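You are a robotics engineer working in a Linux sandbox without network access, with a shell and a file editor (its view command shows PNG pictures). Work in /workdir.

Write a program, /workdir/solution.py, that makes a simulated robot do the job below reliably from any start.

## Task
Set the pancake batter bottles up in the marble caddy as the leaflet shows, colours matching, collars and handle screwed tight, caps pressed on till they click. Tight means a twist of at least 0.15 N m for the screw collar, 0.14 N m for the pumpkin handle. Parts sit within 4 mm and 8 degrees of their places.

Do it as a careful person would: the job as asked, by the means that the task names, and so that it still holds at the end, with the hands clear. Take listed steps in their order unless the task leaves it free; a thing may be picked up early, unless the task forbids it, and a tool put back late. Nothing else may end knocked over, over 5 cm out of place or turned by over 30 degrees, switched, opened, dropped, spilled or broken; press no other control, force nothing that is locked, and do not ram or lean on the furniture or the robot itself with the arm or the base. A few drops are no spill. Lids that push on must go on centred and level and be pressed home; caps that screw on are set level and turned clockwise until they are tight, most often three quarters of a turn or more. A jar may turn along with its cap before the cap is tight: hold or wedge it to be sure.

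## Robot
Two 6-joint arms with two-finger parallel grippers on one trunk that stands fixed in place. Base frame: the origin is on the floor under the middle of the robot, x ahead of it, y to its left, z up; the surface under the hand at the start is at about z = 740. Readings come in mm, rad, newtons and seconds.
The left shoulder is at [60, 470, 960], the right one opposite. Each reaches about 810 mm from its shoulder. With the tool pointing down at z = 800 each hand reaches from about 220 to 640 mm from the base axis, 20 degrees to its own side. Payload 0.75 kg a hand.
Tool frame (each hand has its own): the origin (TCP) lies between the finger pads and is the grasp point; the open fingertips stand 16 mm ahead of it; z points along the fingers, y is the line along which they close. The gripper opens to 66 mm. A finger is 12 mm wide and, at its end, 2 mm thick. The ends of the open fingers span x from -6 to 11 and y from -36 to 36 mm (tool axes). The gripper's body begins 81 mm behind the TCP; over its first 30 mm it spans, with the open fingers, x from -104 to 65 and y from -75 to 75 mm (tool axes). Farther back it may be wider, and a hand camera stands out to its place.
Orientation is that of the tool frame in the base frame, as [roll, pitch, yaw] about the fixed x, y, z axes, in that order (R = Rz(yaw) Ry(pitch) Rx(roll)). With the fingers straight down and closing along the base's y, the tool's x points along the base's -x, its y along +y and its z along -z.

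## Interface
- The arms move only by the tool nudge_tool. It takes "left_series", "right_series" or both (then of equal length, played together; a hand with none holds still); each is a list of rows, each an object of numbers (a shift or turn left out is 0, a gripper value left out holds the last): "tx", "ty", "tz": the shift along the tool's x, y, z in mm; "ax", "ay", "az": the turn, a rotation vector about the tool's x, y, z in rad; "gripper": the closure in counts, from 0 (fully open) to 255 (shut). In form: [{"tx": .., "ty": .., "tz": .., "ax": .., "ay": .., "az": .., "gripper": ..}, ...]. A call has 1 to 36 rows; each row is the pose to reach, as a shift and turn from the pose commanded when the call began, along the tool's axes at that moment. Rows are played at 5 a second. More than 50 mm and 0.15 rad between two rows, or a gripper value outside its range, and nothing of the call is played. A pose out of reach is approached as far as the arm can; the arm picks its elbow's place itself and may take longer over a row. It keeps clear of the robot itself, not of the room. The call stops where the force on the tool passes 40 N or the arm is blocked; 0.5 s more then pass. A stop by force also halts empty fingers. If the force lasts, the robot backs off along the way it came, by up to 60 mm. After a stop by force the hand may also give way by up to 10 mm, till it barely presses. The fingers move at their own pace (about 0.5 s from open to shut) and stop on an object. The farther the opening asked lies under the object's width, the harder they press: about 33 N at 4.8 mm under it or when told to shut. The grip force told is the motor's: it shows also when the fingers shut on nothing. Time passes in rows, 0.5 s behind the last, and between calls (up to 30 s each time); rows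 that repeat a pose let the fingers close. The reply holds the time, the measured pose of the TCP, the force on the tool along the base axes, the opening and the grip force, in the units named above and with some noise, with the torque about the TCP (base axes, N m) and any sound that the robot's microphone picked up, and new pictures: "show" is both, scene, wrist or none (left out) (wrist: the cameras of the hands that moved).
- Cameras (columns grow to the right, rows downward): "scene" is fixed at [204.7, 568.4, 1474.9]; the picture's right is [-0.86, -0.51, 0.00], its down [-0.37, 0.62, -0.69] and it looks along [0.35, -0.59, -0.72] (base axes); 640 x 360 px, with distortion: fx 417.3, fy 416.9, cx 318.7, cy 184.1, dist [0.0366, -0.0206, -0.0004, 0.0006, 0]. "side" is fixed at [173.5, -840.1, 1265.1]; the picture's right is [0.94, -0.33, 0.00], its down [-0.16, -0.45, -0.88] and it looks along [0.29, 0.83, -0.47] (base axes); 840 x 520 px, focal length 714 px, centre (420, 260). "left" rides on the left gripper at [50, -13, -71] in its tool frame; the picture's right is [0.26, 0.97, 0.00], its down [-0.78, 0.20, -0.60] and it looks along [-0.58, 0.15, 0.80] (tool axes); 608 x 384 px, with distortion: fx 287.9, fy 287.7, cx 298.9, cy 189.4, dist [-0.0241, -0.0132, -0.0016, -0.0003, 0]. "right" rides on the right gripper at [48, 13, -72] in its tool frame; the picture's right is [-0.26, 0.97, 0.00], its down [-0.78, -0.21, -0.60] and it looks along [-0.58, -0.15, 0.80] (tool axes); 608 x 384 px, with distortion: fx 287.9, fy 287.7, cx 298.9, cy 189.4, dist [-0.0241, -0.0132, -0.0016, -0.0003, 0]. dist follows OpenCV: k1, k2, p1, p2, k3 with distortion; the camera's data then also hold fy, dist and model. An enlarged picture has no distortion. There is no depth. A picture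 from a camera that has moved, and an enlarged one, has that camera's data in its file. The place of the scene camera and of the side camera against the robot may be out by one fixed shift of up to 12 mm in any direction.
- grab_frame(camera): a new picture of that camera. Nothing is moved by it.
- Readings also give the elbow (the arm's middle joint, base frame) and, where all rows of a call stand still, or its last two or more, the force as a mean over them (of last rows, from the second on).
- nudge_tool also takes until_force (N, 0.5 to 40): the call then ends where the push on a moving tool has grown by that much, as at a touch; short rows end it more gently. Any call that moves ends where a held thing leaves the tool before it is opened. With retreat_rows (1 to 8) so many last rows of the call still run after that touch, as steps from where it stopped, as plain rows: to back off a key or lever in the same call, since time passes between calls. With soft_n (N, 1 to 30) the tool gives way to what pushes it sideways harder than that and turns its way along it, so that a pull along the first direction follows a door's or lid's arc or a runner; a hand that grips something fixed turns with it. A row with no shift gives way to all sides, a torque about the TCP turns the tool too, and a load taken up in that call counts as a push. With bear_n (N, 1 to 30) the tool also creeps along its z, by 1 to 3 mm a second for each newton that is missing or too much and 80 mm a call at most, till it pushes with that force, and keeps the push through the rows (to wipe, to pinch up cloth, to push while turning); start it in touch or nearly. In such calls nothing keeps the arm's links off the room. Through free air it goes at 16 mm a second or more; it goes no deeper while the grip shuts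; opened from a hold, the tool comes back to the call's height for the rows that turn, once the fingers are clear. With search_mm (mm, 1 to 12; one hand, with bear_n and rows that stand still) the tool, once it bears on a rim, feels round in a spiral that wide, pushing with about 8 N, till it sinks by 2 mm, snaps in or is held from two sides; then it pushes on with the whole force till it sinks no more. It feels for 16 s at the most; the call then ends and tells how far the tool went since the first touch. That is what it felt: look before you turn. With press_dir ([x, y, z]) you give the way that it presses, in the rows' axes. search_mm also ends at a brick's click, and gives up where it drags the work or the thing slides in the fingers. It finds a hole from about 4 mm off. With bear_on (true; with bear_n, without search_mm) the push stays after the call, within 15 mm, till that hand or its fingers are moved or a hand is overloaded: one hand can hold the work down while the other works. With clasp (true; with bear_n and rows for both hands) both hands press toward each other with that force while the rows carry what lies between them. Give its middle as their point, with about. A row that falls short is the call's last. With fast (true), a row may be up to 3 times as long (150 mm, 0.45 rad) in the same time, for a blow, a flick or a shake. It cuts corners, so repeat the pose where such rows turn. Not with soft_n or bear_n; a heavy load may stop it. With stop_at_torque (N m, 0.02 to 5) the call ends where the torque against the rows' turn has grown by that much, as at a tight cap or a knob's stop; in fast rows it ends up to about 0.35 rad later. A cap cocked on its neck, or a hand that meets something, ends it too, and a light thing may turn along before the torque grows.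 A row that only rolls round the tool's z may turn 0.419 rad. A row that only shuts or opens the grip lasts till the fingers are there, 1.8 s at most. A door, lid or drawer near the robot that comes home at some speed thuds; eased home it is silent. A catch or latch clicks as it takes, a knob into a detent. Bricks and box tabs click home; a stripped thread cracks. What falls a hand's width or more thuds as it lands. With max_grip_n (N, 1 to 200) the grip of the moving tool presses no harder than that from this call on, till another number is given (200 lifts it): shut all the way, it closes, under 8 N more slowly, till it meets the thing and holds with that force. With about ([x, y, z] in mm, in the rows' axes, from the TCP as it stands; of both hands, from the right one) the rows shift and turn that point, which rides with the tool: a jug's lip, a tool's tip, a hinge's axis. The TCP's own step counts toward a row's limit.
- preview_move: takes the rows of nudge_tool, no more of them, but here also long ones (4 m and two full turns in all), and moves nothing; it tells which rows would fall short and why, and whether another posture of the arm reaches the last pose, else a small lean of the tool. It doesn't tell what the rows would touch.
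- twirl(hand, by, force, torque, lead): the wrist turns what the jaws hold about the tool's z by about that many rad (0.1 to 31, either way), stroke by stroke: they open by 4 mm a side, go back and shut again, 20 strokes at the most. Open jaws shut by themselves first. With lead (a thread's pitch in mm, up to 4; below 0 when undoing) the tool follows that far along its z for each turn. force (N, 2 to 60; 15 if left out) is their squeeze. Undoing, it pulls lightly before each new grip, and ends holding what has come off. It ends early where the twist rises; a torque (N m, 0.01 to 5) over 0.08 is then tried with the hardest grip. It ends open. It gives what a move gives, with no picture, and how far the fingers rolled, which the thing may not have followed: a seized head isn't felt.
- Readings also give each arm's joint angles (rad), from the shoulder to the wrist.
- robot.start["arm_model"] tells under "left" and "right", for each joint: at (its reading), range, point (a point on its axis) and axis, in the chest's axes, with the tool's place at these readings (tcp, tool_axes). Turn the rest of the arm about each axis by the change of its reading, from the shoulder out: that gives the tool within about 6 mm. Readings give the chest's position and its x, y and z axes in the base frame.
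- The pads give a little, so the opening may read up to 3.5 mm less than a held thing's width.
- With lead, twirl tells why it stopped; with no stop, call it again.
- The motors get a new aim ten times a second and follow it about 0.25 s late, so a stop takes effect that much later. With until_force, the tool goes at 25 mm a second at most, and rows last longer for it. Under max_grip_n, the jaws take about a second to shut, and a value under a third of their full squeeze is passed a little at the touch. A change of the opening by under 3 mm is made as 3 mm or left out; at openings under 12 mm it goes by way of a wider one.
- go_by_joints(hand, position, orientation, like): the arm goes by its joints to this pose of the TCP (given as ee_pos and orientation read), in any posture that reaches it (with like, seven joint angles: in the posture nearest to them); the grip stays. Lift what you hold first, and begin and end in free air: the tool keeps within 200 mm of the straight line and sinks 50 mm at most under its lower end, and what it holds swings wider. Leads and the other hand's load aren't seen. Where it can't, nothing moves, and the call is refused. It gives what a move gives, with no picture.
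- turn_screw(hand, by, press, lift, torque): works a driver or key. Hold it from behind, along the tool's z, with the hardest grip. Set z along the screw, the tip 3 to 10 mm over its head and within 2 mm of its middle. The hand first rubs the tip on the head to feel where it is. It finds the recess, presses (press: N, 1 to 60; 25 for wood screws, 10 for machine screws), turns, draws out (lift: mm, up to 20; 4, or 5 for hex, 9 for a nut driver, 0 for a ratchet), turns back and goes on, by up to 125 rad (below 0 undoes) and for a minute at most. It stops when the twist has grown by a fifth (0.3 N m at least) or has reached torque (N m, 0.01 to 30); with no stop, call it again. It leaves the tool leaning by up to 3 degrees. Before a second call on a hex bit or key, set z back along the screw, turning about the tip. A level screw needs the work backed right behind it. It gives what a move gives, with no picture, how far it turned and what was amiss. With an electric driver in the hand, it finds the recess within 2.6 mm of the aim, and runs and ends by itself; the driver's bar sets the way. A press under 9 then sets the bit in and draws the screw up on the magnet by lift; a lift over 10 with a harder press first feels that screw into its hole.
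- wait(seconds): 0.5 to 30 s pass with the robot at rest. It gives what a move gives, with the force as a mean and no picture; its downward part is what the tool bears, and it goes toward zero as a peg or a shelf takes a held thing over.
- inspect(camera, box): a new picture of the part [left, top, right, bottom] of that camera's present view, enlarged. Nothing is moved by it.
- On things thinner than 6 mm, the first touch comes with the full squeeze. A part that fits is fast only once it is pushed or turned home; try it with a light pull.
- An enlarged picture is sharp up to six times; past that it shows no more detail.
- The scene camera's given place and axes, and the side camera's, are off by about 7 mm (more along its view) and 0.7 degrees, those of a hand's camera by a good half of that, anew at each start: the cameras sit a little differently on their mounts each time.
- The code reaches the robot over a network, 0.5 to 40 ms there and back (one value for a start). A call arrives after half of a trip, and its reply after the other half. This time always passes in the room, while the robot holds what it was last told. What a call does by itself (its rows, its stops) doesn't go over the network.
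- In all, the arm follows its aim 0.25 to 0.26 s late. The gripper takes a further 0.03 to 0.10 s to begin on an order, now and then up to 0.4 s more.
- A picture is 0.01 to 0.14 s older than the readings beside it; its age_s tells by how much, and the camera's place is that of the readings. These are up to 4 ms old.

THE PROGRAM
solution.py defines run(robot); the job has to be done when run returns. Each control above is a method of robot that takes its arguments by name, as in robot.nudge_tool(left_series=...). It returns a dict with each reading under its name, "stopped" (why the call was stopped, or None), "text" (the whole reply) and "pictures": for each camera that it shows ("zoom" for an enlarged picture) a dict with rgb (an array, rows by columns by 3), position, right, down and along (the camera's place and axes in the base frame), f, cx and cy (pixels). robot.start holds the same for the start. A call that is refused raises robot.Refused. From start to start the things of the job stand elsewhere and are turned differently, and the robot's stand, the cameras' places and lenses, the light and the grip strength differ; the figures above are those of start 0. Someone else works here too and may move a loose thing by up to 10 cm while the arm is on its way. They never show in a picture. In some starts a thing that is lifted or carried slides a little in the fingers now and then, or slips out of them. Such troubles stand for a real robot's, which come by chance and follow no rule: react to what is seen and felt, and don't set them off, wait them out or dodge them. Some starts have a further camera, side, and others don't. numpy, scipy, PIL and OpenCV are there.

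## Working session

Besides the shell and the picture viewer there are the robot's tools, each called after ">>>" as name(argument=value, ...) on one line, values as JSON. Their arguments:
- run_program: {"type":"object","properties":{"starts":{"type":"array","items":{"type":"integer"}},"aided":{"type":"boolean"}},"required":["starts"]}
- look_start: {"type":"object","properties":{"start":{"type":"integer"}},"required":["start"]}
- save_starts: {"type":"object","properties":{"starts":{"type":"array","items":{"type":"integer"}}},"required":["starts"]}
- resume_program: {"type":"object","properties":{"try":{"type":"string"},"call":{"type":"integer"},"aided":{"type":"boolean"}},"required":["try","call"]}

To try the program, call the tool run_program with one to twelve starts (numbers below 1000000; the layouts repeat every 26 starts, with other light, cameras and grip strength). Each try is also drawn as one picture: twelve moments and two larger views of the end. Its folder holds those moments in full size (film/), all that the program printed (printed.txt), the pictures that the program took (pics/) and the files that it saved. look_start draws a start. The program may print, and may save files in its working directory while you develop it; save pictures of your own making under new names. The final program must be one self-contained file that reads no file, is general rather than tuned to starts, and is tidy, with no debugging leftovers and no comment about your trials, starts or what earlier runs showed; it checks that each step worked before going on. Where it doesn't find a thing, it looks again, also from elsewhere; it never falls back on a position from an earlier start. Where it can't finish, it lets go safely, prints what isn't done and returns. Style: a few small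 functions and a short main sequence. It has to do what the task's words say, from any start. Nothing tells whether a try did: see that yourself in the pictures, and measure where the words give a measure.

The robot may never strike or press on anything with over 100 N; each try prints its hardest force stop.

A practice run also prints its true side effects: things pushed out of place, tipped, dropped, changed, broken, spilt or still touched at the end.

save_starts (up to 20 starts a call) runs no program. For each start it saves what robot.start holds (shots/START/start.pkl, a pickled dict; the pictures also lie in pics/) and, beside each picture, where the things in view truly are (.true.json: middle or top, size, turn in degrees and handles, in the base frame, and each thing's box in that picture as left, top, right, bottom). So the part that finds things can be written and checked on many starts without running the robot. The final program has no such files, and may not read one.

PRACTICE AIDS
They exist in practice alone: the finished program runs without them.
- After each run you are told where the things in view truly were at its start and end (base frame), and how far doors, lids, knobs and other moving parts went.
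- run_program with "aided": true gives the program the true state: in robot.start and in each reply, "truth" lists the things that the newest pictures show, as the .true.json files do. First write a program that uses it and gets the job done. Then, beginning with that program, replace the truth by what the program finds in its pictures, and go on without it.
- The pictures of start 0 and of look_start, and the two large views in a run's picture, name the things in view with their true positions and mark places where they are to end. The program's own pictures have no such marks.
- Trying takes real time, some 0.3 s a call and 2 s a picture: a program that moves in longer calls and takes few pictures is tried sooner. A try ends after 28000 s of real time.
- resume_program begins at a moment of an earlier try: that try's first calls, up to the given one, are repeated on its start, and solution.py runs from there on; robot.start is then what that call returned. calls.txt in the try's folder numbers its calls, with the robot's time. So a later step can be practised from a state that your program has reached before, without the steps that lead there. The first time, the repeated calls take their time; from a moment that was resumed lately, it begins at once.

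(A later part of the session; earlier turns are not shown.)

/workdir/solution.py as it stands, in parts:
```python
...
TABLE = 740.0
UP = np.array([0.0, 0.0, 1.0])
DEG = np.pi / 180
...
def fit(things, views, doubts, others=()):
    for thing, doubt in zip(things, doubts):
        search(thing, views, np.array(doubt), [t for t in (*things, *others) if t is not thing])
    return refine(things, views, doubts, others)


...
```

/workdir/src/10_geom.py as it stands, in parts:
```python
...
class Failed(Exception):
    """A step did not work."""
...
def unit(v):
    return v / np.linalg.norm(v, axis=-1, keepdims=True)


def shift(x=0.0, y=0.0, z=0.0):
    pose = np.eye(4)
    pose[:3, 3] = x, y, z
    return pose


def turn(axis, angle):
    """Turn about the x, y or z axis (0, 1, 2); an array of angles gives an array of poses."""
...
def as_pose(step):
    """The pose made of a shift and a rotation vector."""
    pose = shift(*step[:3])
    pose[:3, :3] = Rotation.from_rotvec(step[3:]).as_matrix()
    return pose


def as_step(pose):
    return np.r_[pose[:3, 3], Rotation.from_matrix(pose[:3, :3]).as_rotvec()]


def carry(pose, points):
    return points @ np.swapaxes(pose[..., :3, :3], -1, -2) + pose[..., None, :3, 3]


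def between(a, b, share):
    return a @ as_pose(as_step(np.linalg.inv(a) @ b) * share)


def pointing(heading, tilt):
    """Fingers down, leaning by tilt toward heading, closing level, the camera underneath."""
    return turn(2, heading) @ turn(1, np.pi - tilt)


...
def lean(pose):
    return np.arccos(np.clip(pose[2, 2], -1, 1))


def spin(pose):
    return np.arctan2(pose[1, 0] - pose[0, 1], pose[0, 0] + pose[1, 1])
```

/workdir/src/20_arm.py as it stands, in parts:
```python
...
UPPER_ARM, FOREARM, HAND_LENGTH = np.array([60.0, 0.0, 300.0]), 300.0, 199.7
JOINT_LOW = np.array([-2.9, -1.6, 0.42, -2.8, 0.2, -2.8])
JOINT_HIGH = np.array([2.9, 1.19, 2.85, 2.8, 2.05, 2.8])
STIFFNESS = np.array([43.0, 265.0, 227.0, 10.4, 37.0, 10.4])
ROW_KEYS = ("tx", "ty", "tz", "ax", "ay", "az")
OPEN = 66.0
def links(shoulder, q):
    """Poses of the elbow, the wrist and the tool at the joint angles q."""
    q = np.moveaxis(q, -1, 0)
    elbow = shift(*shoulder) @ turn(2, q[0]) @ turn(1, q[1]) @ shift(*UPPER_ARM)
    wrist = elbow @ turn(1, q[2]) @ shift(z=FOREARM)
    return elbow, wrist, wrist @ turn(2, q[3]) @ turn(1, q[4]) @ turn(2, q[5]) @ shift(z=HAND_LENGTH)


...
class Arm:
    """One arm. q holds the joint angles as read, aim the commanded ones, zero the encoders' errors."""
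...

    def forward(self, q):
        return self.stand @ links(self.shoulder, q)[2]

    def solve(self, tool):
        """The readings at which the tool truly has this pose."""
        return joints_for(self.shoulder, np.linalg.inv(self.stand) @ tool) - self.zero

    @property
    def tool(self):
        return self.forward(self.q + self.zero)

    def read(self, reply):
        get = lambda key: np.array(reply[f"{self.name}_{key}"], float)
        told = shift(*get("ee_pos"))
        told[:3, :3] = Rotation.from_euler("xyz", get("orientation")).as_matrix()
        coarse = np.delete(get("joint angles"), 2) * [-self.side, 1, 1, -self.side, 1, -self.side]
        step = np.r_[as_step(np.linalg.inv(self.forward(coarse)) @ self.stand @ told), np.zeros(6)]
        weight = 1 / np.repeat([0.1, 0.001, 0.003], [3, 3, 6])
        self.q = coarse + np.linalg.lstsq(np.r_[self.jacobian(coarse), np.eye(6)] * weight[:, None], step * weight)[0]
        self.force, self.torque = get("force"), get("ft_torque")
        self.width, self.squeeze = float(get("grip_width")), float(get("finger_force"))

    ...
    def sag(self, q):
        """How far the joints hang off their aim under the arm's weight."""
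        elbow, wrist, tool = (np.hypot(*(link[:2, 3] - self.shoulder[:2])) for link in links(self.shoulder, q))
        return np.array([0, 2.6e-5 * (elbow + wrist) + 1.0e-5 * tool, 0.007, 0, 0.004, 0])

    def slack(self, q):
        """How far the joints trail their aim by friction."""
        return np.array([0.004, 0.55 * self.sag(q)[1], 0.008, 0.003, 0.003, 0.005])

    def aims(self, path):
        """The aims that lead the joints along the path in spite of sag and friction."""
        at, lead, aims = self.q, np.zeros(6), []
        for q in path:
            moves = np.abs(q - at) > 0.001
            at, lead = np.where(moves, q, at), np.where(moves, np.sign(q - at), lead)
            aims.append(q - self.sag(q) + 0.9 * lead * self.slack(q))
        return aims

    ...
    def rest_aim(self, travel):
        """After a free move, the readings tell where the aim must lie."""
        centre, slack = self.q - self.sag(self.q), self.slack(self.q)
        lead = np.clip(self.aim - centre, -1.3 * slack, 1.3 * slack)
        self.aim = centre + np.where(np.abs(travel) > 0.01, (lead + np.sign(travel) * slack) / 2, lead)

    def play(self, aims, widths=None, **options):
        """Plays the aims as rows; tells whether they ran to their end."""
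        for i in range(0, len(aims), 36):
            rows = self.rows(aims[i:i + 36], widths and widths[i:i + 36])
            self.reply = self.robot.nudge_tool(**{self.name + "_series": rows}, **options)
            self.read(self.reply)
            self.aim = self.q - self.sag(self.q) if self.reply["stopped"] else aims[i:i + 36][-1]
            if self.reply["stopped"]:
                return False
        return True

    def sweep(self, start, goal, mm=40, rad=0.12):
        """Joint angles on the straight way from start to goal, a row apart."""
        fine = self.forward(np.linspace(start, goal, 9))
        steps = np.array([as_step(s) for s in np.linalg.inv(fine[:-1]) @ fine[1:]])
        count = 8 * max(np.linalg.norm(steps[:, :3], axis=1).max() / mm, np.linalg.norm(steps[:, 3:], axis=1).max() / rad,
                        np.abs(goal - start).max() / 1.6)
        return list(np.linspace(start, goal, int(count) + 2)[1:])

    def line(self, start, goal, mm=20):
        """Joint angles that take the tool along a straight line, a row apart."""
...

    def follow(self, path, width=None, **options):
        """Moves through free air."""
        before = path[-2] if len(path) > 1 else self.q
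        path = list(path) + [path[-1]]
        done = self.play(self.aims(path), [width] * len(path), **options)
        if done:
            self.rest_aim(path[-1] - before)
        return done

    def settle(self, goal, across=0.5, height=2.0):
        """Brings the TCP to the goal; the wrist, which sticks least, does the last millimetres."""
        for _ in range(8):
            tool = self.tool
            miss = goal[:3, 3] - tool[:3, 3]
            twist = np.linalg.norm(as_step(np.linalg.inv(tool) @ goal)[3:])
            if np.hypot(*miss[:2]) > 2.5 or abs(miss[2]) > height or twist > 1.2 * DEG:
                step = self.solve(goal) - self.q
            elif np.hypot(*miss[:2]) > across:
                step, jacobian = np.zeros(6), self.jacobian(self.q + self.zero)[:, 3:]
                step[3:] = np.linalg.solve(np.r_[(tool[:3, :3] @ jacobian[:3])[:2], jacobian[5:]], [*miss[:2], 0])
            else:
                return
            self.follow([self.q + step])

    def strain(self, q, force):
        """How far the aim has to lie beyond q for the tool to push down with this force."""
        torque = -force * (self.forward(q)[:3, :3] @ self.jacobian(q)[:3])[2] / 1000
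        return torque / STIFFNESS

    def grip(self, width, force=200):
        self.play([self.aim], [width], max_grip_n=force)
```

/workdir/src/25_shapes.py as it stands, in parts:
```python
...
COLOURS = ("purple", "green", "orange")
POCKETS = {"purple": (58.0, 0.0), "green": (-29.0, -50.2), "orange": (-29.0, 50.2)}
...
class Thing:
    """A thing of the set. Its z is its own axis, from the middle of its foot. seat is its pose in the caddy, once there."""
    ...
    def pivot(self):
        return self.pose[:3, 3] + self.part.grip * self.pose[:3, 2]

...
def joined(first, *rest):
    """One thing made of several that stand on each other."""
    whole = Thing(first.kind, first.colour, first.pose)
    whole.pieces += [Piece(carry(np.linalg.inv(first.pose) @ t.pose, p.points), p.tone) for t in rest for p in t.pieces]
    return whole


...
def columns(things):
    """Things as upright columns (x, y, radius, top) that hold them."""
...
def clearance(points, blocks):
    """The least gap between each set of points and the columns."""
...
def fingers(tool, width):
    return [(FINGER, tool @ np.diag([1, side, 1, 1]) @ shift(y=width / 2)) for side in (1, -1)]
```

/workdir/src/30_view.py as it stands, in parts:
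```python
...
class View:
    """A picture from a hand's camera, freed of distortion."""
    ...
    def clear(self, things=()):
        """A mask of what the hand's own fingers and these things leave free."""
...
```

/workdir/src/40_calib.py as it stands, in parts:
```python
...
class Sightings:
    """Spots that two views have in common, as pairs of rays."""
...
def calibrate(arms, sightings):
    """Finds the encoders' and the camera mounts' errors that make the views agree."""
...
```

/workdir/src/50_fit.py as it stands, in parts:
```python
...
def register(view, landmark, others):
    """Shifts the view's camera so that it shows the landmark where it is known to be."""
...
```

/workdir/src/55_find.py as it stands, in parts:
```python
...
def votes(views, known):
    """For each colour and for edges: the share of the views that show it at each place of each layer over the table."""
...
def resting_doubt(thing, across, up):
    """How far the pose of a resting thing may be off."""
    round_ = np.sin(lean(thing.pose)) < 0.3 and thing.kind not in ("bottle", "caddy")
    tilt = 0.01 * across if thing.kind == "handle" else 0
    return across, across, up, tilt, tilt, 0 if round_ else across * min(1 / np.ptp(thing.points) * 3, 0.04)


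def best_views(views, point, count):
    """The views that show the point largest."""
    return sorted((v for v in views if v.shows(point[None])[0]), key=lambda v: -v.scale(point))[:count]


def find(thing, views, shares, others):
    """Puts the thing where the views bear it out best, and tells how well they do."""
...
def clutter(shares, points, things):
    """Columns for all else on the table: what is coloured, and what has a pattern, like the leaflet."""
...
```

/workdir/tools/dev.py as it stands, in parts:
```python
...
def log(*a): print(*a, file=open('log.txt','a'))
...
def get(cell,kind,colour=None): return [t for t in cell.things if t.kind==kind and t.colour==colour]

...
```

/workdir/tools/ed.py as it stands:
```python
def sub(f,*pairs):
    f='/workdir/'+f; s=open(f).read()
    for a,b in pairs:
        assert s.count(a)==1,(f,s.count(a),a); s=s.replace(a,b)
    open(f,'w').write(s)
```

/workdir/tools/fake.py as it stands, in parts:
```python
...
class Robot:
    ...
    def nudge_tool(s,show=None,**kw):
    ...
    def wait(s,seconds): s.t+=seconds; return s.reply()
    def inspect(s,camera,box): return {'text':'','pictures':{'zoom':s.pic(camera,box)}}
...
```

View /workdir/start0/pics/000_side.png

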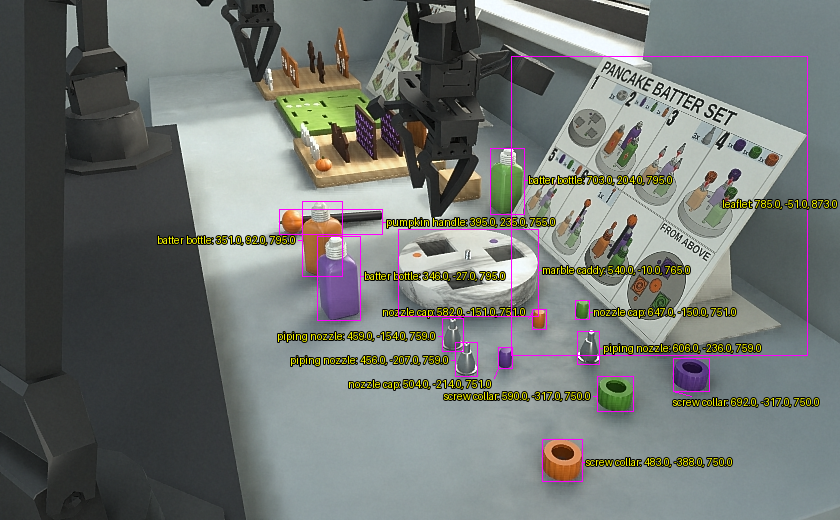

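```bash
cd /workdir && cat tools/ed.py && python3 - <<'E'
exec(open('tools/ed.py').read())
sub('src/20_arm.py',
('''    def read(self, reply):
''','''    @property
    def tip(self):
        """The foot of what is held, else the TCP, in the tool's axes."""
        return self.grasp[:3, 3] if self.held else np.zeros(3)

    def read(self, reply):
'''),
('''aims.append(q - self.sag(q) + 0.9 * lead * self.slack(q))''','''aims.append(q - self.sag(q) + LEAD * lead * self.slack(q))'''),
('''ROW_KEYS =''','''LEAD = np.array([0.9, 0.7, 0.8, 0.9, 0.9, 0.9])
WRIST = [3, 4, 5]
ROW_KEYS ='''),
('''        """Plays the aims as rows; tells whether they ran to their end."""
        for i in range(0, len(aims), 36):
            rows = self.rows(aims[i:i + 36], widths and widths[i:i + 36])
            self.reply = self.robot.nudge_tool(**{self.name + "_series": rows}, **options)
            self.read(self.reply)
            self.aim = self.q - self.sag(self.q) if self.reply["stopped"] else aims[i:i + 36][-1]
            if self.reply["stopped"]:
                return False
        return True
''','''        """Plays the aims as rows, and gives the last reply's text."""
        for i in range(0, len(aims), 36):
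            rows = self.rows(aims[i:i + 36], widths and widths[i:i + 36])
            reply = self.robot.nudge_tool(**{self.name + "_series": rows}, **options)
            self.read(reply)
            self.aim = self.q - self.sag(self.q) if reply["stopped"] else aims[i:i + 36][-1]
            if reply["stopped"]:
                raise Failed(f"the {self.name} arm was stopped: {reply['stopped']}")
        return reply["text"]
'''),
('''    def follow(self, path, width=None, **options):
        """Moves through free air."""
        before = path[-2] if len(path) > 1 else self.q
        path = list(path) + [path[-1]]
        done = self.play(self.aims(path), [width] * len(path), **options)
        if done:
            self.rest_aim(path[-1] - before)
        return done
''','''    def shifted(self, move, joints):
        """The turn of these joints alone that shifts the tip by move (x, y and perhaps z) and turns the tool least."""
        step, jacobian = np.zeros(6), self.jacobian(self.q + self.zero)[:, joints]
        tip = self.tool[:3, :3] @ (jacobian[:3] + np.cross(jacobian[3:].T, self.tip).T)
        step[joints] = np.linalg.lstsq(np.r_[tip[:len(move)], 5 * jacobian[3:]], np.r_[move, 0, 0, 0])[0]
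        return step

    def follow(self, path, width=None):
        """Moves through free air."""
        before = path[-2] if len(path) > 1 else self.q
        self.play(self.aims(path + path[-1:]), [width] * (len(path) + 1))
        self.rest_aim(path[-1] - before)

    def move(self, goal, width=None, mm=20):
        self.follow(self.line(self.tool, goal, mm), width)
'''),
('''        """Brings the TCP to the goal; the wrist, which sticks least, does the last millimetres."""
        for _ in range(8):
            tool = self.tool
            miss = goal[:3, 3] - tool[:3, 3]
            twist = np.linalg.norm(as_step(np.linalg.inv(tool) @ goal)[3:])
            if np.hypot(*miss[:2]) > 2.5 or abs(miss[2]) > height or twist > 1.2 * DEG:
                step = self.solve(goal) - self.q
            elif np.hypot(*miss[:2]) > across:
                step, jacobian = np.zeros(6), self.jacobian(self.q + self.zero)[:, 3:]
                step[3:] = np.linalg.solve(np.r_[(tool[:3, :3] @ jacobian[:3])[:2], jacobian[5:]], [*miss[:2], 0])
            else:
                return
            self.follow([self.q + step])
''','''        """Brings the tip to where it is with the tool at the goal; the wrist, which sticks least, does the last of it."""
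        for tries_left in range(10, 0, -1):
            miss = (goal - self.tool)[:3] @ np.r_[self.tip, 1]
            twist = np.linalg.norm(as_step(np.linalg.inv(self.tool) @ goal)[3:])
            if tries_left > 3 and (np.hypot(*miss[:2]) > 3 or abs(miss[2]) > height or twist > 1.3 * DEG):
                self.move(goal, mm=10)
            elif np.hypot(*miss[:2]) > across:
                self.follow([self.q + self.shifted(miss[:2], WRIST)])
            else:
                return
'''),
)
E
cat > src/60_plan.py <<'E'
# ---------------------------------------------------------------- planning

HEADINGS = np.arange(0, 360, 5) * DEG
SLANTS = np.arange(-120, 136, 5) * DEG
HOVER = 45.0

Transfer = namedtuple("Transfer", "ease arm slant heading end_heading")


def grasp(part, heading, slant):
    """The tool's pose in the axes of a part that it grips."""
    return shift(z=part.grip) @ pointing(heading, slant) @ shift(x=-2, z=part.past - 16)


def opening(part):
    return part.width + (20 if part.width < 35 else 14)


def hand_points(arm, width):
    """Points on the outside of a hand, in the tool's axes."""
    finger = [(x, width / 2 + y, 16 - 66 * t) for t in np.linspace(0, 1, 7) for x, y in
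              ((8 + 23 * t, 0), (8 + 23 * t, 2 + 20 * t), (-3 - 22 * t, 2 + 20 * t))]
    finger += [(28, width / 2 + y, -68) for y in (0, 15, 30)]
    rail = [(x, y, z) for x, z in ((28, -81), (28, -103), (-28, -81)) for y in np.linspace(-75, 75, 11)]
    camera = [(x, y - 13 * arm.side, z) for x, z in ((40, -76), (54, -68), (63, -80), (52, -90)) for y in (-8, 0, 8)]
    body = [(x, y, z) for x, z in ((-65, -81), (-104, -81), (-104, -135), (35, -130), (35, -170)) for y in (-22, 0, 22)]
    return np.array(finger + [(x, -y, z) for x, y, z in finger] + rail + camera + body)


def arm_points(arm, q):
    """Points on the hand and along the forearm at these joint angles."""
    elbow, wrist, tool = (arm.stand @ link for link in links(arm.shoulder, np.array(q) + arm.zero))
    forearm = np.linspace(wrist[..., :3, 3], elbow[..., :3, 3], 8).reshape(-1, 3)
    return np.r_[carry(tool, hand_points(arm, OPEN)).reshape(-1, 3), forearm]


def freedom(arm, tools):
    """How far the joints are from their limits at these poses; below 0 where they can't be reached."""
    q = arm.solve(tools)
    return np.nan_to_num(np.minimum(q - JOINT_LOW, JOINT_HIGH - q).min(-1), nan=-1.0)


def ease(arm, tools, width, blocks, rise=HOVER):
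    """How comfortably the hand gets down to these poses: 1 is plenty of room, below 0 it can't."""
    room = np.minimum(freedom(arm, tools), freedom(arm, shift(z=rise) @ tools)) / 0.25
    able, hand = room > 0, hand_points(arm, width)
    points = carry(tools[able], hand)
    floor = np.where(hand[:, 2] > 0, 4 * (points[..., 2] - TABLE), points[..., 2] - TABLE)
    room[able] = np.minimum(room[able], (np.minimum(clearance(points, blocks), floor.min(-1)) - 4) / 12)
    return np.minimum(room, 1 + room / 20)


def grasp_ease(arm, thing, pose, blocks, rise=HOVER):
    """The ease of each grasp, by slant and heading, on the thing at this pose."""
    tools = pose @ grasp(thing.part, HEADINGS, SLANTS[:, None])
    rolled = np.abs(tools[..., 2, 1])
    return np.minimum(ease(arm, tools, opening(thing.part), blocks, rise), 1.2 - rolled * (2 if thing.kind == "handle" else 8))


def best_transfer(thing, starts, ends):
    """The arm and grasp that serve best at both ends; starts and ends hold each arm's grasp_ease."""
    found, headings = [], HEADINGS.reshape(4 if thing.kind == "bottle" else len(HEADINGS), -1)
    for arm in starts:
        start, end = (table[arm].reshape(len(SLANTS), *headings.shape) for table in (starts, ends))
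        both = np.minimum(start.max(1), end.max(1))
        i, j = np.unravel_index(np.argmax(both - 0.3 * np.abs(SLANTS[:, None] - 0.3)), both.shape)
        found.append(Transfer(both[i, j], arm, SLANTS[i], *(headings[table[i, :, j].argmax(), j] for table in (start, end))))
    return max(found, key=lambda way: way.ease - 0.3 * abs(way.slant - 0.3))


def best_stroke(tables):
    """The arm and slant with the widest free swing round a part, and the headings of a clockwise stroke."""
    found = []
    for (arm, table), steps in itertools.product(tables.items(), range(2, 15)):
        least = np.min([np.roll(table, -i, axis=1) for i in range(steps + 1)], axis=0)
        score = np.minimum(least, 0.15) * 20 + np.minimum(least, 0.7) + 0.7 * np.log(steps) - 0.3 * np.abs(SLANTS[:, None])
        i, j = np.unravel_index(score.argmax(), score.shape)
        found.append((score[i, j], least[i, j], arm, SLANTS[i], HEADINGS[j] + HEADINGS[steps::-1]))
    _, least, *stroke = max(found, key=lambda each: each[0])
    if least < 0:
        raise Failed("no room to turn it")
    return stroke


def raised(arm, tool, height):
    """The pose lifted to this height, and drawn in where the arm could not reach it."""
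    tool = shift(z=max(height - tool[2, 3], 0)) @ tool
    wrist = tool[:3, 3] - HAND_LENGTH * tool[:3, 2] - arm.shoulder
    excess = 1 - np.sqrt(595 ** 2 - wrist[2] ** 2) / np.hypot(*wrist[:2])
    return shift(*(-max(excess, 0) * wrist[:2])) @ tool


def route(arm, goal, blocks):
    """Joint angles that take the hand, and what it holds, to the goal over whatever stands between."""
    points = hand_points(arm, arm.width if arm.held else OPEN)
    if arm.held:
        points = np.r_[points, carry(arm.grasp, arm.held.points[::5])]
    start, best = arm.tool, (0, None, None)
    for height in np.arange(min(start[2, 3], goal[2, 3]), 1100, 15):
        first, last = raised(arm, start, height), raised(arm, goal, height)
        swept = carry(arm.forward(np.linspace(arm.solve(first), arm.solve(last), 30) + arm.zero), points)
        gap = min(swept[..., 2].min() - TABLE, clearance(swept, blocks).min())
        if gap > best[0] + 1:
            best = gap, first, last
        if best[0] > 22:
            break
    _, first, last = best
    if first is None:
        raise Failed(f"no way there for the {arm.name} arm")
    return arm.line(start, first) + arm.sweep(arm.solve(first), arm.solve(last)) + arm.line(last, goal)


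E
cat > src/70_cell.py <<'E'
# ---------------------------------------------------------------- the work cell

# Survey poses of the left hand, mirrored for the right: x, y, z, then heading inward, tilt and roll in degrees.
SURVEY = [(270, 170, 1020, 25, -10, 0), (380, 140, 1000, 0, 5, 0), (440, 160, 930, 12, 35, 0), (480, 135, 920, 68, 38, 0),
          (490, 230, 960, 45, 15, 25), (560, 330, 960, 25, 15, -20), (560, 420, 970, -15, 10, 0), (420, 400, 940, 50, 30, 0),
          (290, 420, 1020, 5, -5, 0), (250, 300, 1000, 70, 0, 0), (350, 260, 930, 20, 15, -45), (330, 200, 1060, 40, 15, 30)]
PARK = (330, 400, 1000, 20, 10, 0)


def station(arm, x, y, z, heading, tilt, roll):
    return shift(x, arm.side * y, z) @ pointing(-arm.side * heading * DEG, tilt * DEG) @ turn(2, arm.side * roll * DEG)


class Cell:
    """The robot, and what it knows of the table."""

    def __init__(self, robot):
        self.robot, self.arms = robot, [Arm(robot, "left"), Arm(robot, "right")]
        self.caddy, self.clutter = Thing("caddy"), np.zeros((0, 4))
        self.things = [self.caddy, *(Thing(kind, colour) for kind in ("bottle", "collar", "cap") for colour in COLOURS),
                       Thing("handle"), *(Thing("nozzle") for _ in COLOURS)]

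    def other(self, arm):
        return self.arms[arm is self.arms[0]]

    def besides(self, *things):
        return [thing for thing in self.things if thing not in things and thing.pose is not None]

    def blocks(self, *without):
        return np.r_[columns(self.besides(*without)), self.clutter]

    def stack(self, pose):
        """The parts that are set up at this place of the caddy."""
        return [t for t in self.things if t.seat is not None and np.hypot(*(t.pose - pose)[:2, 3]) < 15]

    def eases(self, thing, pose, rise=HOVER):
        blocks = self.blocks(thing, *self.stack(pose))
        return {arm: grasp_ease(arm, thing, pose, blocks, rise) for arm in self.arms}

    def go(self, arm, goal, width=None):
        arm.follow(route(arm, goal, self.blocks(arm.held)), width)

    def park(self, arm):
        if np.linalg.norm((arm.tool - station(arm, *PARK))[:3, 3]) > 30:
            self.go(arm, station(arm, *PARK), OPEN)

    def survey(self):
        """Moves both hands through the survey poses, and gives the pictures from each."""
        views = []
        for place in SURVEY:
            paths = [arm.sweep(arm.q, arm.solve(station(arm, *place))) for arm in self.arms]
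            aims = [arm.aims(path + path[-1:] * (max(map(len, paths)) + 1 - len(path))) for arm, path in zip(self.arms, paths)]
            reply = self.robot.nudge_tool(**{arm.name + "_series": arm.rows(a) for arm, a in zip(self.arms, aims)}, show="wrist")
            for arm, path, a in zip(self.arms, paths, aims):
                arm.aim, travel = a[-1], path[-1] - arm.q
                arm.read(reply)
                arm.rest_aim(travel)
            views += [View(arm, reply["pictures"][arm.name], self.arms) for arm in self.arms]
        return views

    def level(self, views):
        """Corrects the arms' stand so that the things stand on a level table."""
        upright = [thing for thing in self.besides() if lean(thing.pose) < 0.1]
        feet, weight = np.array([thing.pose[:3, 3] for thing in upright]), np.ones(len(upright))
        rows = np.c_[feet[:, :2], weight]
        for _ in range(5):
            a, b, c = np.linalg.lstsq(rows * weight[:, None], feet[:, 2] * weight)[0]
            weight = 1 / np.hypot(1, rows @ (a, b, c) - feet[:, 2])
        stand = shift(z=TABLE) @ as_pose(np.r_[0, 0, 0, -b, a, 0]) @ shift(z=-c)
        for arm in self.arms:
            arm.stand = stand
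        for thing in self.besides():
            thing.pose = stand @ thing.pose
        for thing in upright:
            thing.pose = shift(*thing.pose[:2, 3], TABLE) @ turn(2, spin(thing.pose))
        for view in views:
            view.place()

    def locate(self, views):
        """Finds the things whose place is not known."""
        for _, group in itertools.groupby([t for t in self.things if t.pose is None], lambda thing: thing.kind):
            shares = votes(views, self.besides())
            for thing in group:
                thing.score = find(thing, views, shares, self.besides(thing))

    def get_to_know(self):
        """Calibrates the arms, and finds the set and all else on the table."""
        views = self.survey()
        sightings = Sightings(views)
        calibrate(self.arms, sightings)
        self.locate(views)
        self.level(views)
        self.clutter = clutter(votes(views, self.besides()), sightings.points(), self.besides())

    def look_again(self):
        """Looks over the table, and finds anew what is no longer at its place."""
        views = self.survey()
        for thing in self.things:
            if thing.seat is not None:
                thing.pose = self.caddy.pose @ thing.seat
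                continue
            near = best_views(views, thing.pivot + 20 * UP, 12)
            if fit(thing, near, resting_doubt(thing, 1.5, 0.5), self.besides(thing)) < 0.75 * thing.score:
                thing.pose = None
                if thing is self.caddy:
                    self.locate(views)
        self.locate(views)

    def close_ups(self, arms, point, span):
        """An enlarged picture from each of the hands, span high around the point."""
        reply, views = self.robot.wait(seconds=0.5), []
        for arm in self.arms:
            arm.read(reply)
        for arm in arms:
            picture = self.robot.start["pictures"][arm.name]
            size = np.array(picture["rgb"].shape[1::-1])
            seen = carry(np.linalg.inv(arm.tool @ arm.mount @ arm.eye), point[None])[0]
            half = size / 2 * np.clip(span * picture["f"] / seen[2] / size[1], 1 / 6, 1)
            middle = np.clip(seen[:2] / seen[2] * picture["f"] + [picture["cx"], picture["cy"]], half, size - half)
            zoom = self.robot.inspect(camera=arm.name, box=np.r_[middle - half, middle + half].round().astype(int).tolist())
            views.append(View(arm, zoom["pictures"]["zoom"], self.arms))
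        return views

    def watch(self, arm, point, subjects, across):
        """Brings the idle hand's camera to a clear view of the subjects at the point, across the view from another eye."""
        taken = arm_points(self.other(arm), self.other(arm).q)
        blocks = np.r_[self.blocks(), np.c_[taken[::4, :2], np.full(len(taken[::4]), 25), taken[::4, 2] + 100]]
        heading, tilt, far = np.meshgrid(HEADINGS, np.arange(10, 60, 10) * DEG, (170, 210, 260, 320))
        tools = pointing(heading.ravel(), tilt.ravel())
        ways = (tools @ arm.eye)[:, :3, :3] @ unit(np.array([0, -0.25, 1]))
        eyes = point - ways * far.ravel()[:, None]
        tools[:, :3, 3] += eyes - (tools @ arm.eye)[:, :3, 3]
        score = np.linalg.norm(np.cross(ways, unit(point - across)), axis=1) + np.hypot(*ways[:, :2].T) - far.ravel() / 400
        score = np.where(ease(arm, tools, OPEN, blocks, 0) > 0.9, score, -9)
        score += np.minimum(clearance(np.linspace(point - 30 * ways, eyes, 30, axis=1), self.blocks(*subjects)), 15) / 15
        for best in np.argsort(-score)[:min(60, np.sum(score > -5))]:
            path = route(arm, tools[best], self.blocks())
            if cKDTree(taken).query(arm_points(arm, path))[0].min() > 50:
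                return arm.follow(path, OPEN)
        raise Failed("no place to watch from")


E
cat > src/80_steps.py <<'E'
# ---------------------------------------------------------------- taking and setting down

RELAY_SPOTS = [shift(x, y, TABLE) for x in (290, 340, 390) for y in range(-150, 151, 50)]
LEAST_SCORE = 0.25


def approach(cell, arm, thing, hold):
    """Looks at the thing from close by, and brings the open fingers round it."""
    cell.park(cell.other(arm))
    cell.go(arm, shift(z=30) @ thing.pose @ hold, OPEN)
    views = cell.close_ups([arm], thing.pivot - 10 * UP, 70)
    known, score = thing.pose, fit(thing, views, resting_doubt(thing, 2.5, 0.5), cell.besides(thing))
    if score < LEAST_SCORE:
        thing.pose = known
        raise Failed(f"the {thing} is not where it was")
    goal = thing.pose @ hold
    arm.move(shift(z=15) @ goal, opening(thing.part))
    arm.settle(shift(z=15) @ goal, 1.5, 4)
    arm.move(goal, mm=5)
    arm.settle(goal, 1.0, 1.5)


def holds(arm, thing):
    return -5 < arm.width - thing.part.width < 3


def pick(cell, arm, thing, hold):
    approach(cell, arm, thing, hold)
    arm.grip(0)
    if not holds(arm, thing):
        raise Failed(f"the fingers missed the {thing}")
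    arm.held, arm.grasp = thing, np.linalg.inv(arm.tool) @ thing.pose
    arm.move(shift(z=25) @ arm.tool, mm=10)


def let_go(arm, thing):
    """Takes the strain off the arm, opens the fingers and lifts them clear."""
    arm.play(list(np.linspace(arm.aim, arm.q - arm.sag(arm.q), 3)[1:]))
    if arm.held:
        thing.pose, arm.held = arm.tool @ arm.grasp, None
    arm.grip(opening(thing.part))
    arm.move(shift(z=HOVER - 10) @ arm.tool, mm=12)


def look_in_hand(cell, arm):
    """Finds how the held thing sits in the fingers."""
    thing = arm.held
    thing.pose = arm.tool @ arm.grasp
    views = cell.close_ups([arm], thing.pivot - 10 * UP, 70)
    thing.pose = arm.tool @ arm.grasp
    fit(thing, views, (1.5, 1.5, 2.5, 0.03, 0.03, 0), cell.besides(thing))
    arm.grasp = np.linalg.inv(arm.tool) @ thing.pose


def set_down(cell, arm, pose):
    """Sets the held thing on the table."""
    thing = arm.held
    cell.go(arm, shift(z=25) @ pose @ np.linalg.inv(arm.grasp))
    look_in_hand(cell, arm)
    goal = pose @ np.linalg.inv(arm.grasp)
    arm.settle(shift(z=10) @ goal, 2, 4)
    arm.move(shift(z=-4) @ goal, mm=3)
    let_go(arm, thing)
    thing.pose = shift(z=(pose - thing.pose)[2, 3]) @ thing.pose


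def end_pose(way, thing, place):
    """The thing's pose at the place, turned so that the hand comes from the side it should."""
    return place @ turn(2, way.end_heading - way.heading)


def relay(cell, thing, starts, ends):
    """Moves the thing to a spot from which a hand can bring it to its place."""
    found = []
    for spot in RELAY_SPOTS:
        if clearance(spot[None, :3, 3], cell.blocks(thing)) > 45:
            between_ = cell.eases(thing, spot)
            first, second = best_transfer(thing, starts, between_), best_transfer(thing, between_, ends)
            found.append((min(first.ease, second.ease, 0.8) - 0.1 * abs(first.slant), first, spot))
    score, way, spot = max(found, key=lambda each: each[0], default=(-1, None, None))
    if score < -0.1:
        raise Failed(f"no way to bring the {thing} to its place")
    pick(cell, way.arm, thing, grasp(thing.part, way.heading, way.slant))
    set_down(cell, way.arm, end_pose(way, thing, spot))


def upend(cell, arm, slant):
    """Lets the held thing swing upright in a light grip while its foot trails on the table."""
    thing, now = arm.held, np.arctan2(arm.grasp[0, 2] * -1, -arm.grasp[2, 2])
    spot = max((shift(x, arm.side * y, TABLE) for x in (330, 370) for y in range(0, 201, 25)),
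               key=lambda spot: clearance(spot[None, :3, 3], cell.blocks(thing) + (0, 0, 100, 500)))
    heading = np.arctan2(*(spot[:3, 3] - arm.shoulder)[1::-1])
    low = spot @ pointing(heading, np.clip(slant, now - 70 * DEG, now + 70 * DEG))
    low = shift(z=TABLE + 4 - carry(low @ arm.grasp, thing.points)[:, 2].min()) @ low
    cell.go(arm, low)
    arm.grip(0, 3)
    arm.move(shift(z=15) @ spot @ grasp(thing.part, heading, slant + np.clip(slant - now, -0.1, 0.1)), mm=6)
    arm.grip(0)
    if not holds(arm, thing):
        raise Failed(f"the {thing} slipped out")
    arm.grasp = np.linalg.inv(grasp(thing.part, heading, slant))
    thing.pose = arm.tool @ arm.grasp
    middle = thing.pivot - thing.part.grip / 2 * UP
    cell.watch(cell.other(arm), middle, [thing], middle + arm.tool[:3, 0])
    views = cell.close_ups([cell.other(arm)], middle, thing.part.grip + 80)
    fit(thing, views, (2, 2, 2, 0.1, 0.1, 0), cell.besides(thing))
    arm.grasp = np.linalg.inv(arm.tool) @ thing.pose
    cell.park(cell.other(arm))


def fetch(cell, thing, place):
    """Takes the thing and holds it over its place; gives the arm, and the place turned to suit it."""
    for _ in range(3):
        starts, ends = cell.eases(thing, thing.pose), cell.eases(thing, place, thing.part.over - thing.part.loose + 25)
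        way = best_transfer(thing, starts, ends)
        if thing.kind == "handle" and lean(thing.pose) > 0.5:
            arm = max(cell.arms, key=lambda arm: min(starts[arm].max(), ends[arm].max()))
            i, j = np.unravel_index(starts[arm].argmax(), starts[arm].shape)
            way = best_transfer(thing, {arm: ends[arm]}, ends)
            pick(cell, arm, thing, grasp(thing.part, HEADINGS[j], SLANTS[i]))
            upend(cell, arm, way.slant)
            heading = np.arctan2(*np.linalg.inv(arm.grasp)[1::-1, 1]) - np.pi / 2
            way = way._replace(heading=heading)
        elif way.ease > 0.15:
            pick(cell, way.arm, thing, grasp(thing.part, way.heading, way.slant))
        else:
            relay(cell, thing, starts, ends)
            continue
        place = end_pose(way, thing, place)
        cell.go(way.arm, shift(z=thing.part.over - thing.part.loose + 17) @ place @ np.linalg.inv(way.arm.grasp))
        return way.arm, place
    raise Failed(f"no way to bring the {thing} to its place")


# ---------------------------------------------------------------- putting together

def eye_of(arm):
    return (arm.tool @ arm.eye)[:3, 3]


def measure(cell, arms, thing, place, doubt):
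    """Fits the thing, over its place, to close views that are tied to what it is to stand on; gives the first view's drift."""
    base = [t for t in cell.stack(place) if t is not thing] or [cell.caddy]
    foot, tall = place[:3, 3] + (thing.part.lip - thing.part.loose) * UP, np.ptp(thing.points[:, 2])
    span = 90 + 0.7 * tall * (tall > 50)
    views = cell.close_ups(arms, foot + (span / 2 - 45) * UP, span)
    if arms[0].held:
        thing.pose = arms[0].tool @ arms[0].grasp
    scores = [register(view, joined(*base), cell.besides(*base)) for view in views]
    if scores[-1] < LEAST_SCORE:
        raise Failed(f"the {base[0]} is not where it was")
    drift = shift(*views[0].drift) if arms[0].held else np.eye(4)
    thing.pose = drift @ thing.pose
    spun = doubt if thing.kind == "bottle" else 0
    if fit(thing, views, np.array([1, 1, 1.5, 0.02, 0.02, 0]) * doubt + (0, 0, 0, 0, 0, 0.02 * spun), cell.besides(thing)) < LEAST_SCORE:
        raise Failed(f"the {thing} is not to be seen")
    return drift


def align(cell, arm, place, doubt):
    """The tool's pose that has the held thing at its place, by what both hands see."""
    drift = measure(cell, [arm, cell.other(arm)], arm.held, place, doubt)
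    arm.grasp = np.linalg.inv(drift @ arm.tool) @ arm.held.pose
    return np.linalg.inv(drift) @ place @ np.linalg.inv(arm.grasp)


def dip(arm, goal, depth):
    """Lowers the tip to the goal's height by shoulder and wrist alone, and stirs it a little if it stays short."""
    short = lambda: ((arm.tool - goal)[2] @ np.r_[arm.tip, 1])
    step = arm.shifted((0, 0, -short()), [1, *WRIST])
    arm.play(arm.aims([arm.q + share * step for share in np.minimum(np.arange(1, 9) / 6, 1)]))
    if short() > depth / 2 and arm.held.kind != "handle":
        angles = np.arange(1, 33) * np.pi / 4
        radii = np.minimum(angles / 3, 20 * (angles[-1] - angles) / np.pi).clip(0, 6)
        arm.play([arm.aim + arm.shifted((r * np.cos(a), r * np.sin(a)), WRIST) for r, a in zip(radii, angles)])


def seat(cell, arm, place):
    """Lowers the held thing into or onto its place."""
    thing, part, watcher = arm.held, arm.held.part, cell.other(arm)
    at = lambda height: shift(z=height - part.loose) @ goal
    lip, subjects = place[:3, 3] + (part.lip - part.loose + 5) * UP, [thing, cell.caddy, *cell.stack(place)]
    thing.pose = arm.tool @ arm.grasp
    cell.watch(watcher, lip, subjects, eye_of(arm))
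    goal = align(cell, arm, place, 2.5)
    arm.settle(at(part.over + 10), 2, 4)
    for attempt in range(6):
        arm.settle(at(part.lip + 6), 1.5)
        if attempt or part.grip > 50:
            cell.watch(watcher, lip, subjects, eye_of(watcher))
        goal = align(cell, arm, place, 1.0)
        arm.settle(at(part.lip + 6), 0.5, 2.5)
        dip(arm, at(part.lip - 11), 8)
        align(cell, arm, place, 1.5)
        if (thing.pose - place)[2, 3] < part.lip - part.loose - 4.5:
            if part.lip - 11 > part.loose:
                arm.move(at(part.loose - 3), mm=4)
            return
    arm.move(at(part.over + 15))
    raise Failed(f"the {thing} does not go on")


def press(arm):
    """Pushes the held cap down, ever harder, till it clicks."""
    q = arm.q
    for force in np.arange(8, 40, 3):
        aim = q - arm.sag(q) + arm.strain(q, force) + np.sign(arm.strain(q, 1)) * arm.slack(q) * [0, 1, 1, 0, 0, 0]
        if "heard" in arm.play([*np.linspace(arm.aim, aim, 3 if force > 8 else 5)[1:], aim, aim]):
            return True
        if arm.force[2] > 26:
            break
    return False


def screw(cell, thing):
    """Turns the thing clockwise, stroke by stroke, till the fingers slip on it."""
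    part = thing.part
    arm, slant, headings = best_stroke(cell.eases(thing, shift(z=(part.home - part.loose) / 2) @ thing.pose, 35))
    headings = headings - spin(thing.pose) * 0
    approach(cell, arm, thing, grasp(part, headings[0], slant))
    start, twists = shift(*thing.pivot[:2], thing.pose[2, 3]) @ turn(2, spin(thing.pose)), []
    swing = headings[0] - headings[-1]
    for turned_ in np.arange(0, 5 * 2 * np.pi, swing):
        sunk = min(turned_ / np.pi, part.loose - part.home)
        ahead = [arm.solve(shift(z=-sunk) @ start @ grasp(part, heading, slant)) for heading in headings]
        back = ahead[-2::-1] if twists else ahead[:1]
        aims = arm.aims(back + ahead[1:])
        aims = [arm.aim, *aims[:len(back)], *aims[len(back) - 1:], aims[-1], aims[-1]]
        aims.insert(len(back), aims[len(back)])
        widths = [part.width + 9] + [None] * (len(back) + 1) + [0] + [None] * (len(ahead) + 1)
        arm.play(aims, widths, max_grip_n=20)
        if not holds(arm, thing):
            raise Failed(f"the fingers lost the {thing}")
        twists.append(arm.torque[2])
        if len(twists) > 4 and min(twists[-3:]) > np.median(twists[:3]) + 0.12:
            break
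    let_go(arm, thing)
    thing.pose = shift(z=-sunk) @ start
    return arm


def check(cell, arm, thing, place, height):
    """Makes sure by the other hand's camera that the thing sits at this height over its place."""
    measure(cell, [cell.other(arm)], thing, place, 1.5)
    off = np.linalg.inv(place) @ thing.pose
    if np.hypot(*off[:2, 3]) > 3.5 or abs(off[2, 3] + thing.part.loose - height) > 2.5 or lean(off) > 6 * DEG:
        raise Failed(f"the {thing} does not sit right")


E
cat > src/90_main.py <<'E'
# ---------------------------------------------------------------- the job

STEPS = [*(("bottle", colour) for colour in COLOURS), *(("nozzle", colour) for colour in COLOURS),
         *(("collar", colour) for colour in COLOURS[::-1]), *(("cap", colour) for colour in COLOURS), ("handle", None)]


def set_up(cell, thing, colour):
    """Brings one part to the pocket of this colour, or to the middle, and fastens it."""
    part, spot = thing.part, POCKETS.get(colour, (0, 0))
    place = cell.caddy.pose @ shift(*spot, part.loose)
    if thing.seat is None:
        arm, place = fetch(cell, thing, place)
        seat(cell, arm, place)
        clicked = thing.kind != "cap" or press(arm)
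        let_go(arm, thing)
        check(cell, arm, thing, place, part.loose)
        thing.seat, thing.pose = np.linalg.inv(cell.caddy.pose) @ place, place
    if thing.kind in ("collar", "handle"):
        arm = screw(cell, thing)
        cell.watch(cell.other(arm), place[:3, 3] + 10 * UP, [cell.caddy, *cell.stack(place)], eye_of(arm))
        check(cell, arm, thing, place, part.home)
    thing.seat = shift(*spot, part.home)
    thing.pose = cell.caddy.pose @ thing.seat


def recover(cell):
    """Sets down what is still held, withdraws the hands and looks over the table."""
    for arm in sorted(cell.arms, key=lambda arm: arm.held is not None):
        if arm.held and holds(arm, arm.held):
            spot = max(RELAY_SPOTS, key=lambda spot: clearance(spot[None, :3, 3], cell.blocks(arm.held)))
            set_down(cell, arm, spot @ turn(2, spin(arm.tool @ arm.grasp)))
        elif arm.held:
            arm.held.pose, arm.held = arm.tool @ arm.grasp, None
        arm.grip(OPEN)
        cell.park(arm)
    cell.look_again()


def do_step(cell, kind, colour):
    fitting = [t for t in cell.things if t.kind == kind and t.colour in (colour, None) and t.seat is None]
    for tries_left in (3, 2, 1, 0):
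        try:
            return set_up(cell, fitting[0], colour)
        except (Failed, cell.robot.Refused) as trouble:
            print(f"{colour or ''} {kind}: {trouble}")
            if not tries_left:
                raise
            recover(cell)


def run(robot):
    cell = Cell(robot)
    cell.get_to_know()
    for kind, colour in STEPS:
        do_step(cell, kind, colour)
    for arm in cell.arms:
        cell.park(arm)
E
```

```text
def sub(f,*pairs):
    f='/workdir/'+f; s=open(f).read()
    for a,b in pairs:
        assert s.count(a)==1,(f,s.count(a),a); s=s.replace(a,b)
    open(f,'w').write(s)
```

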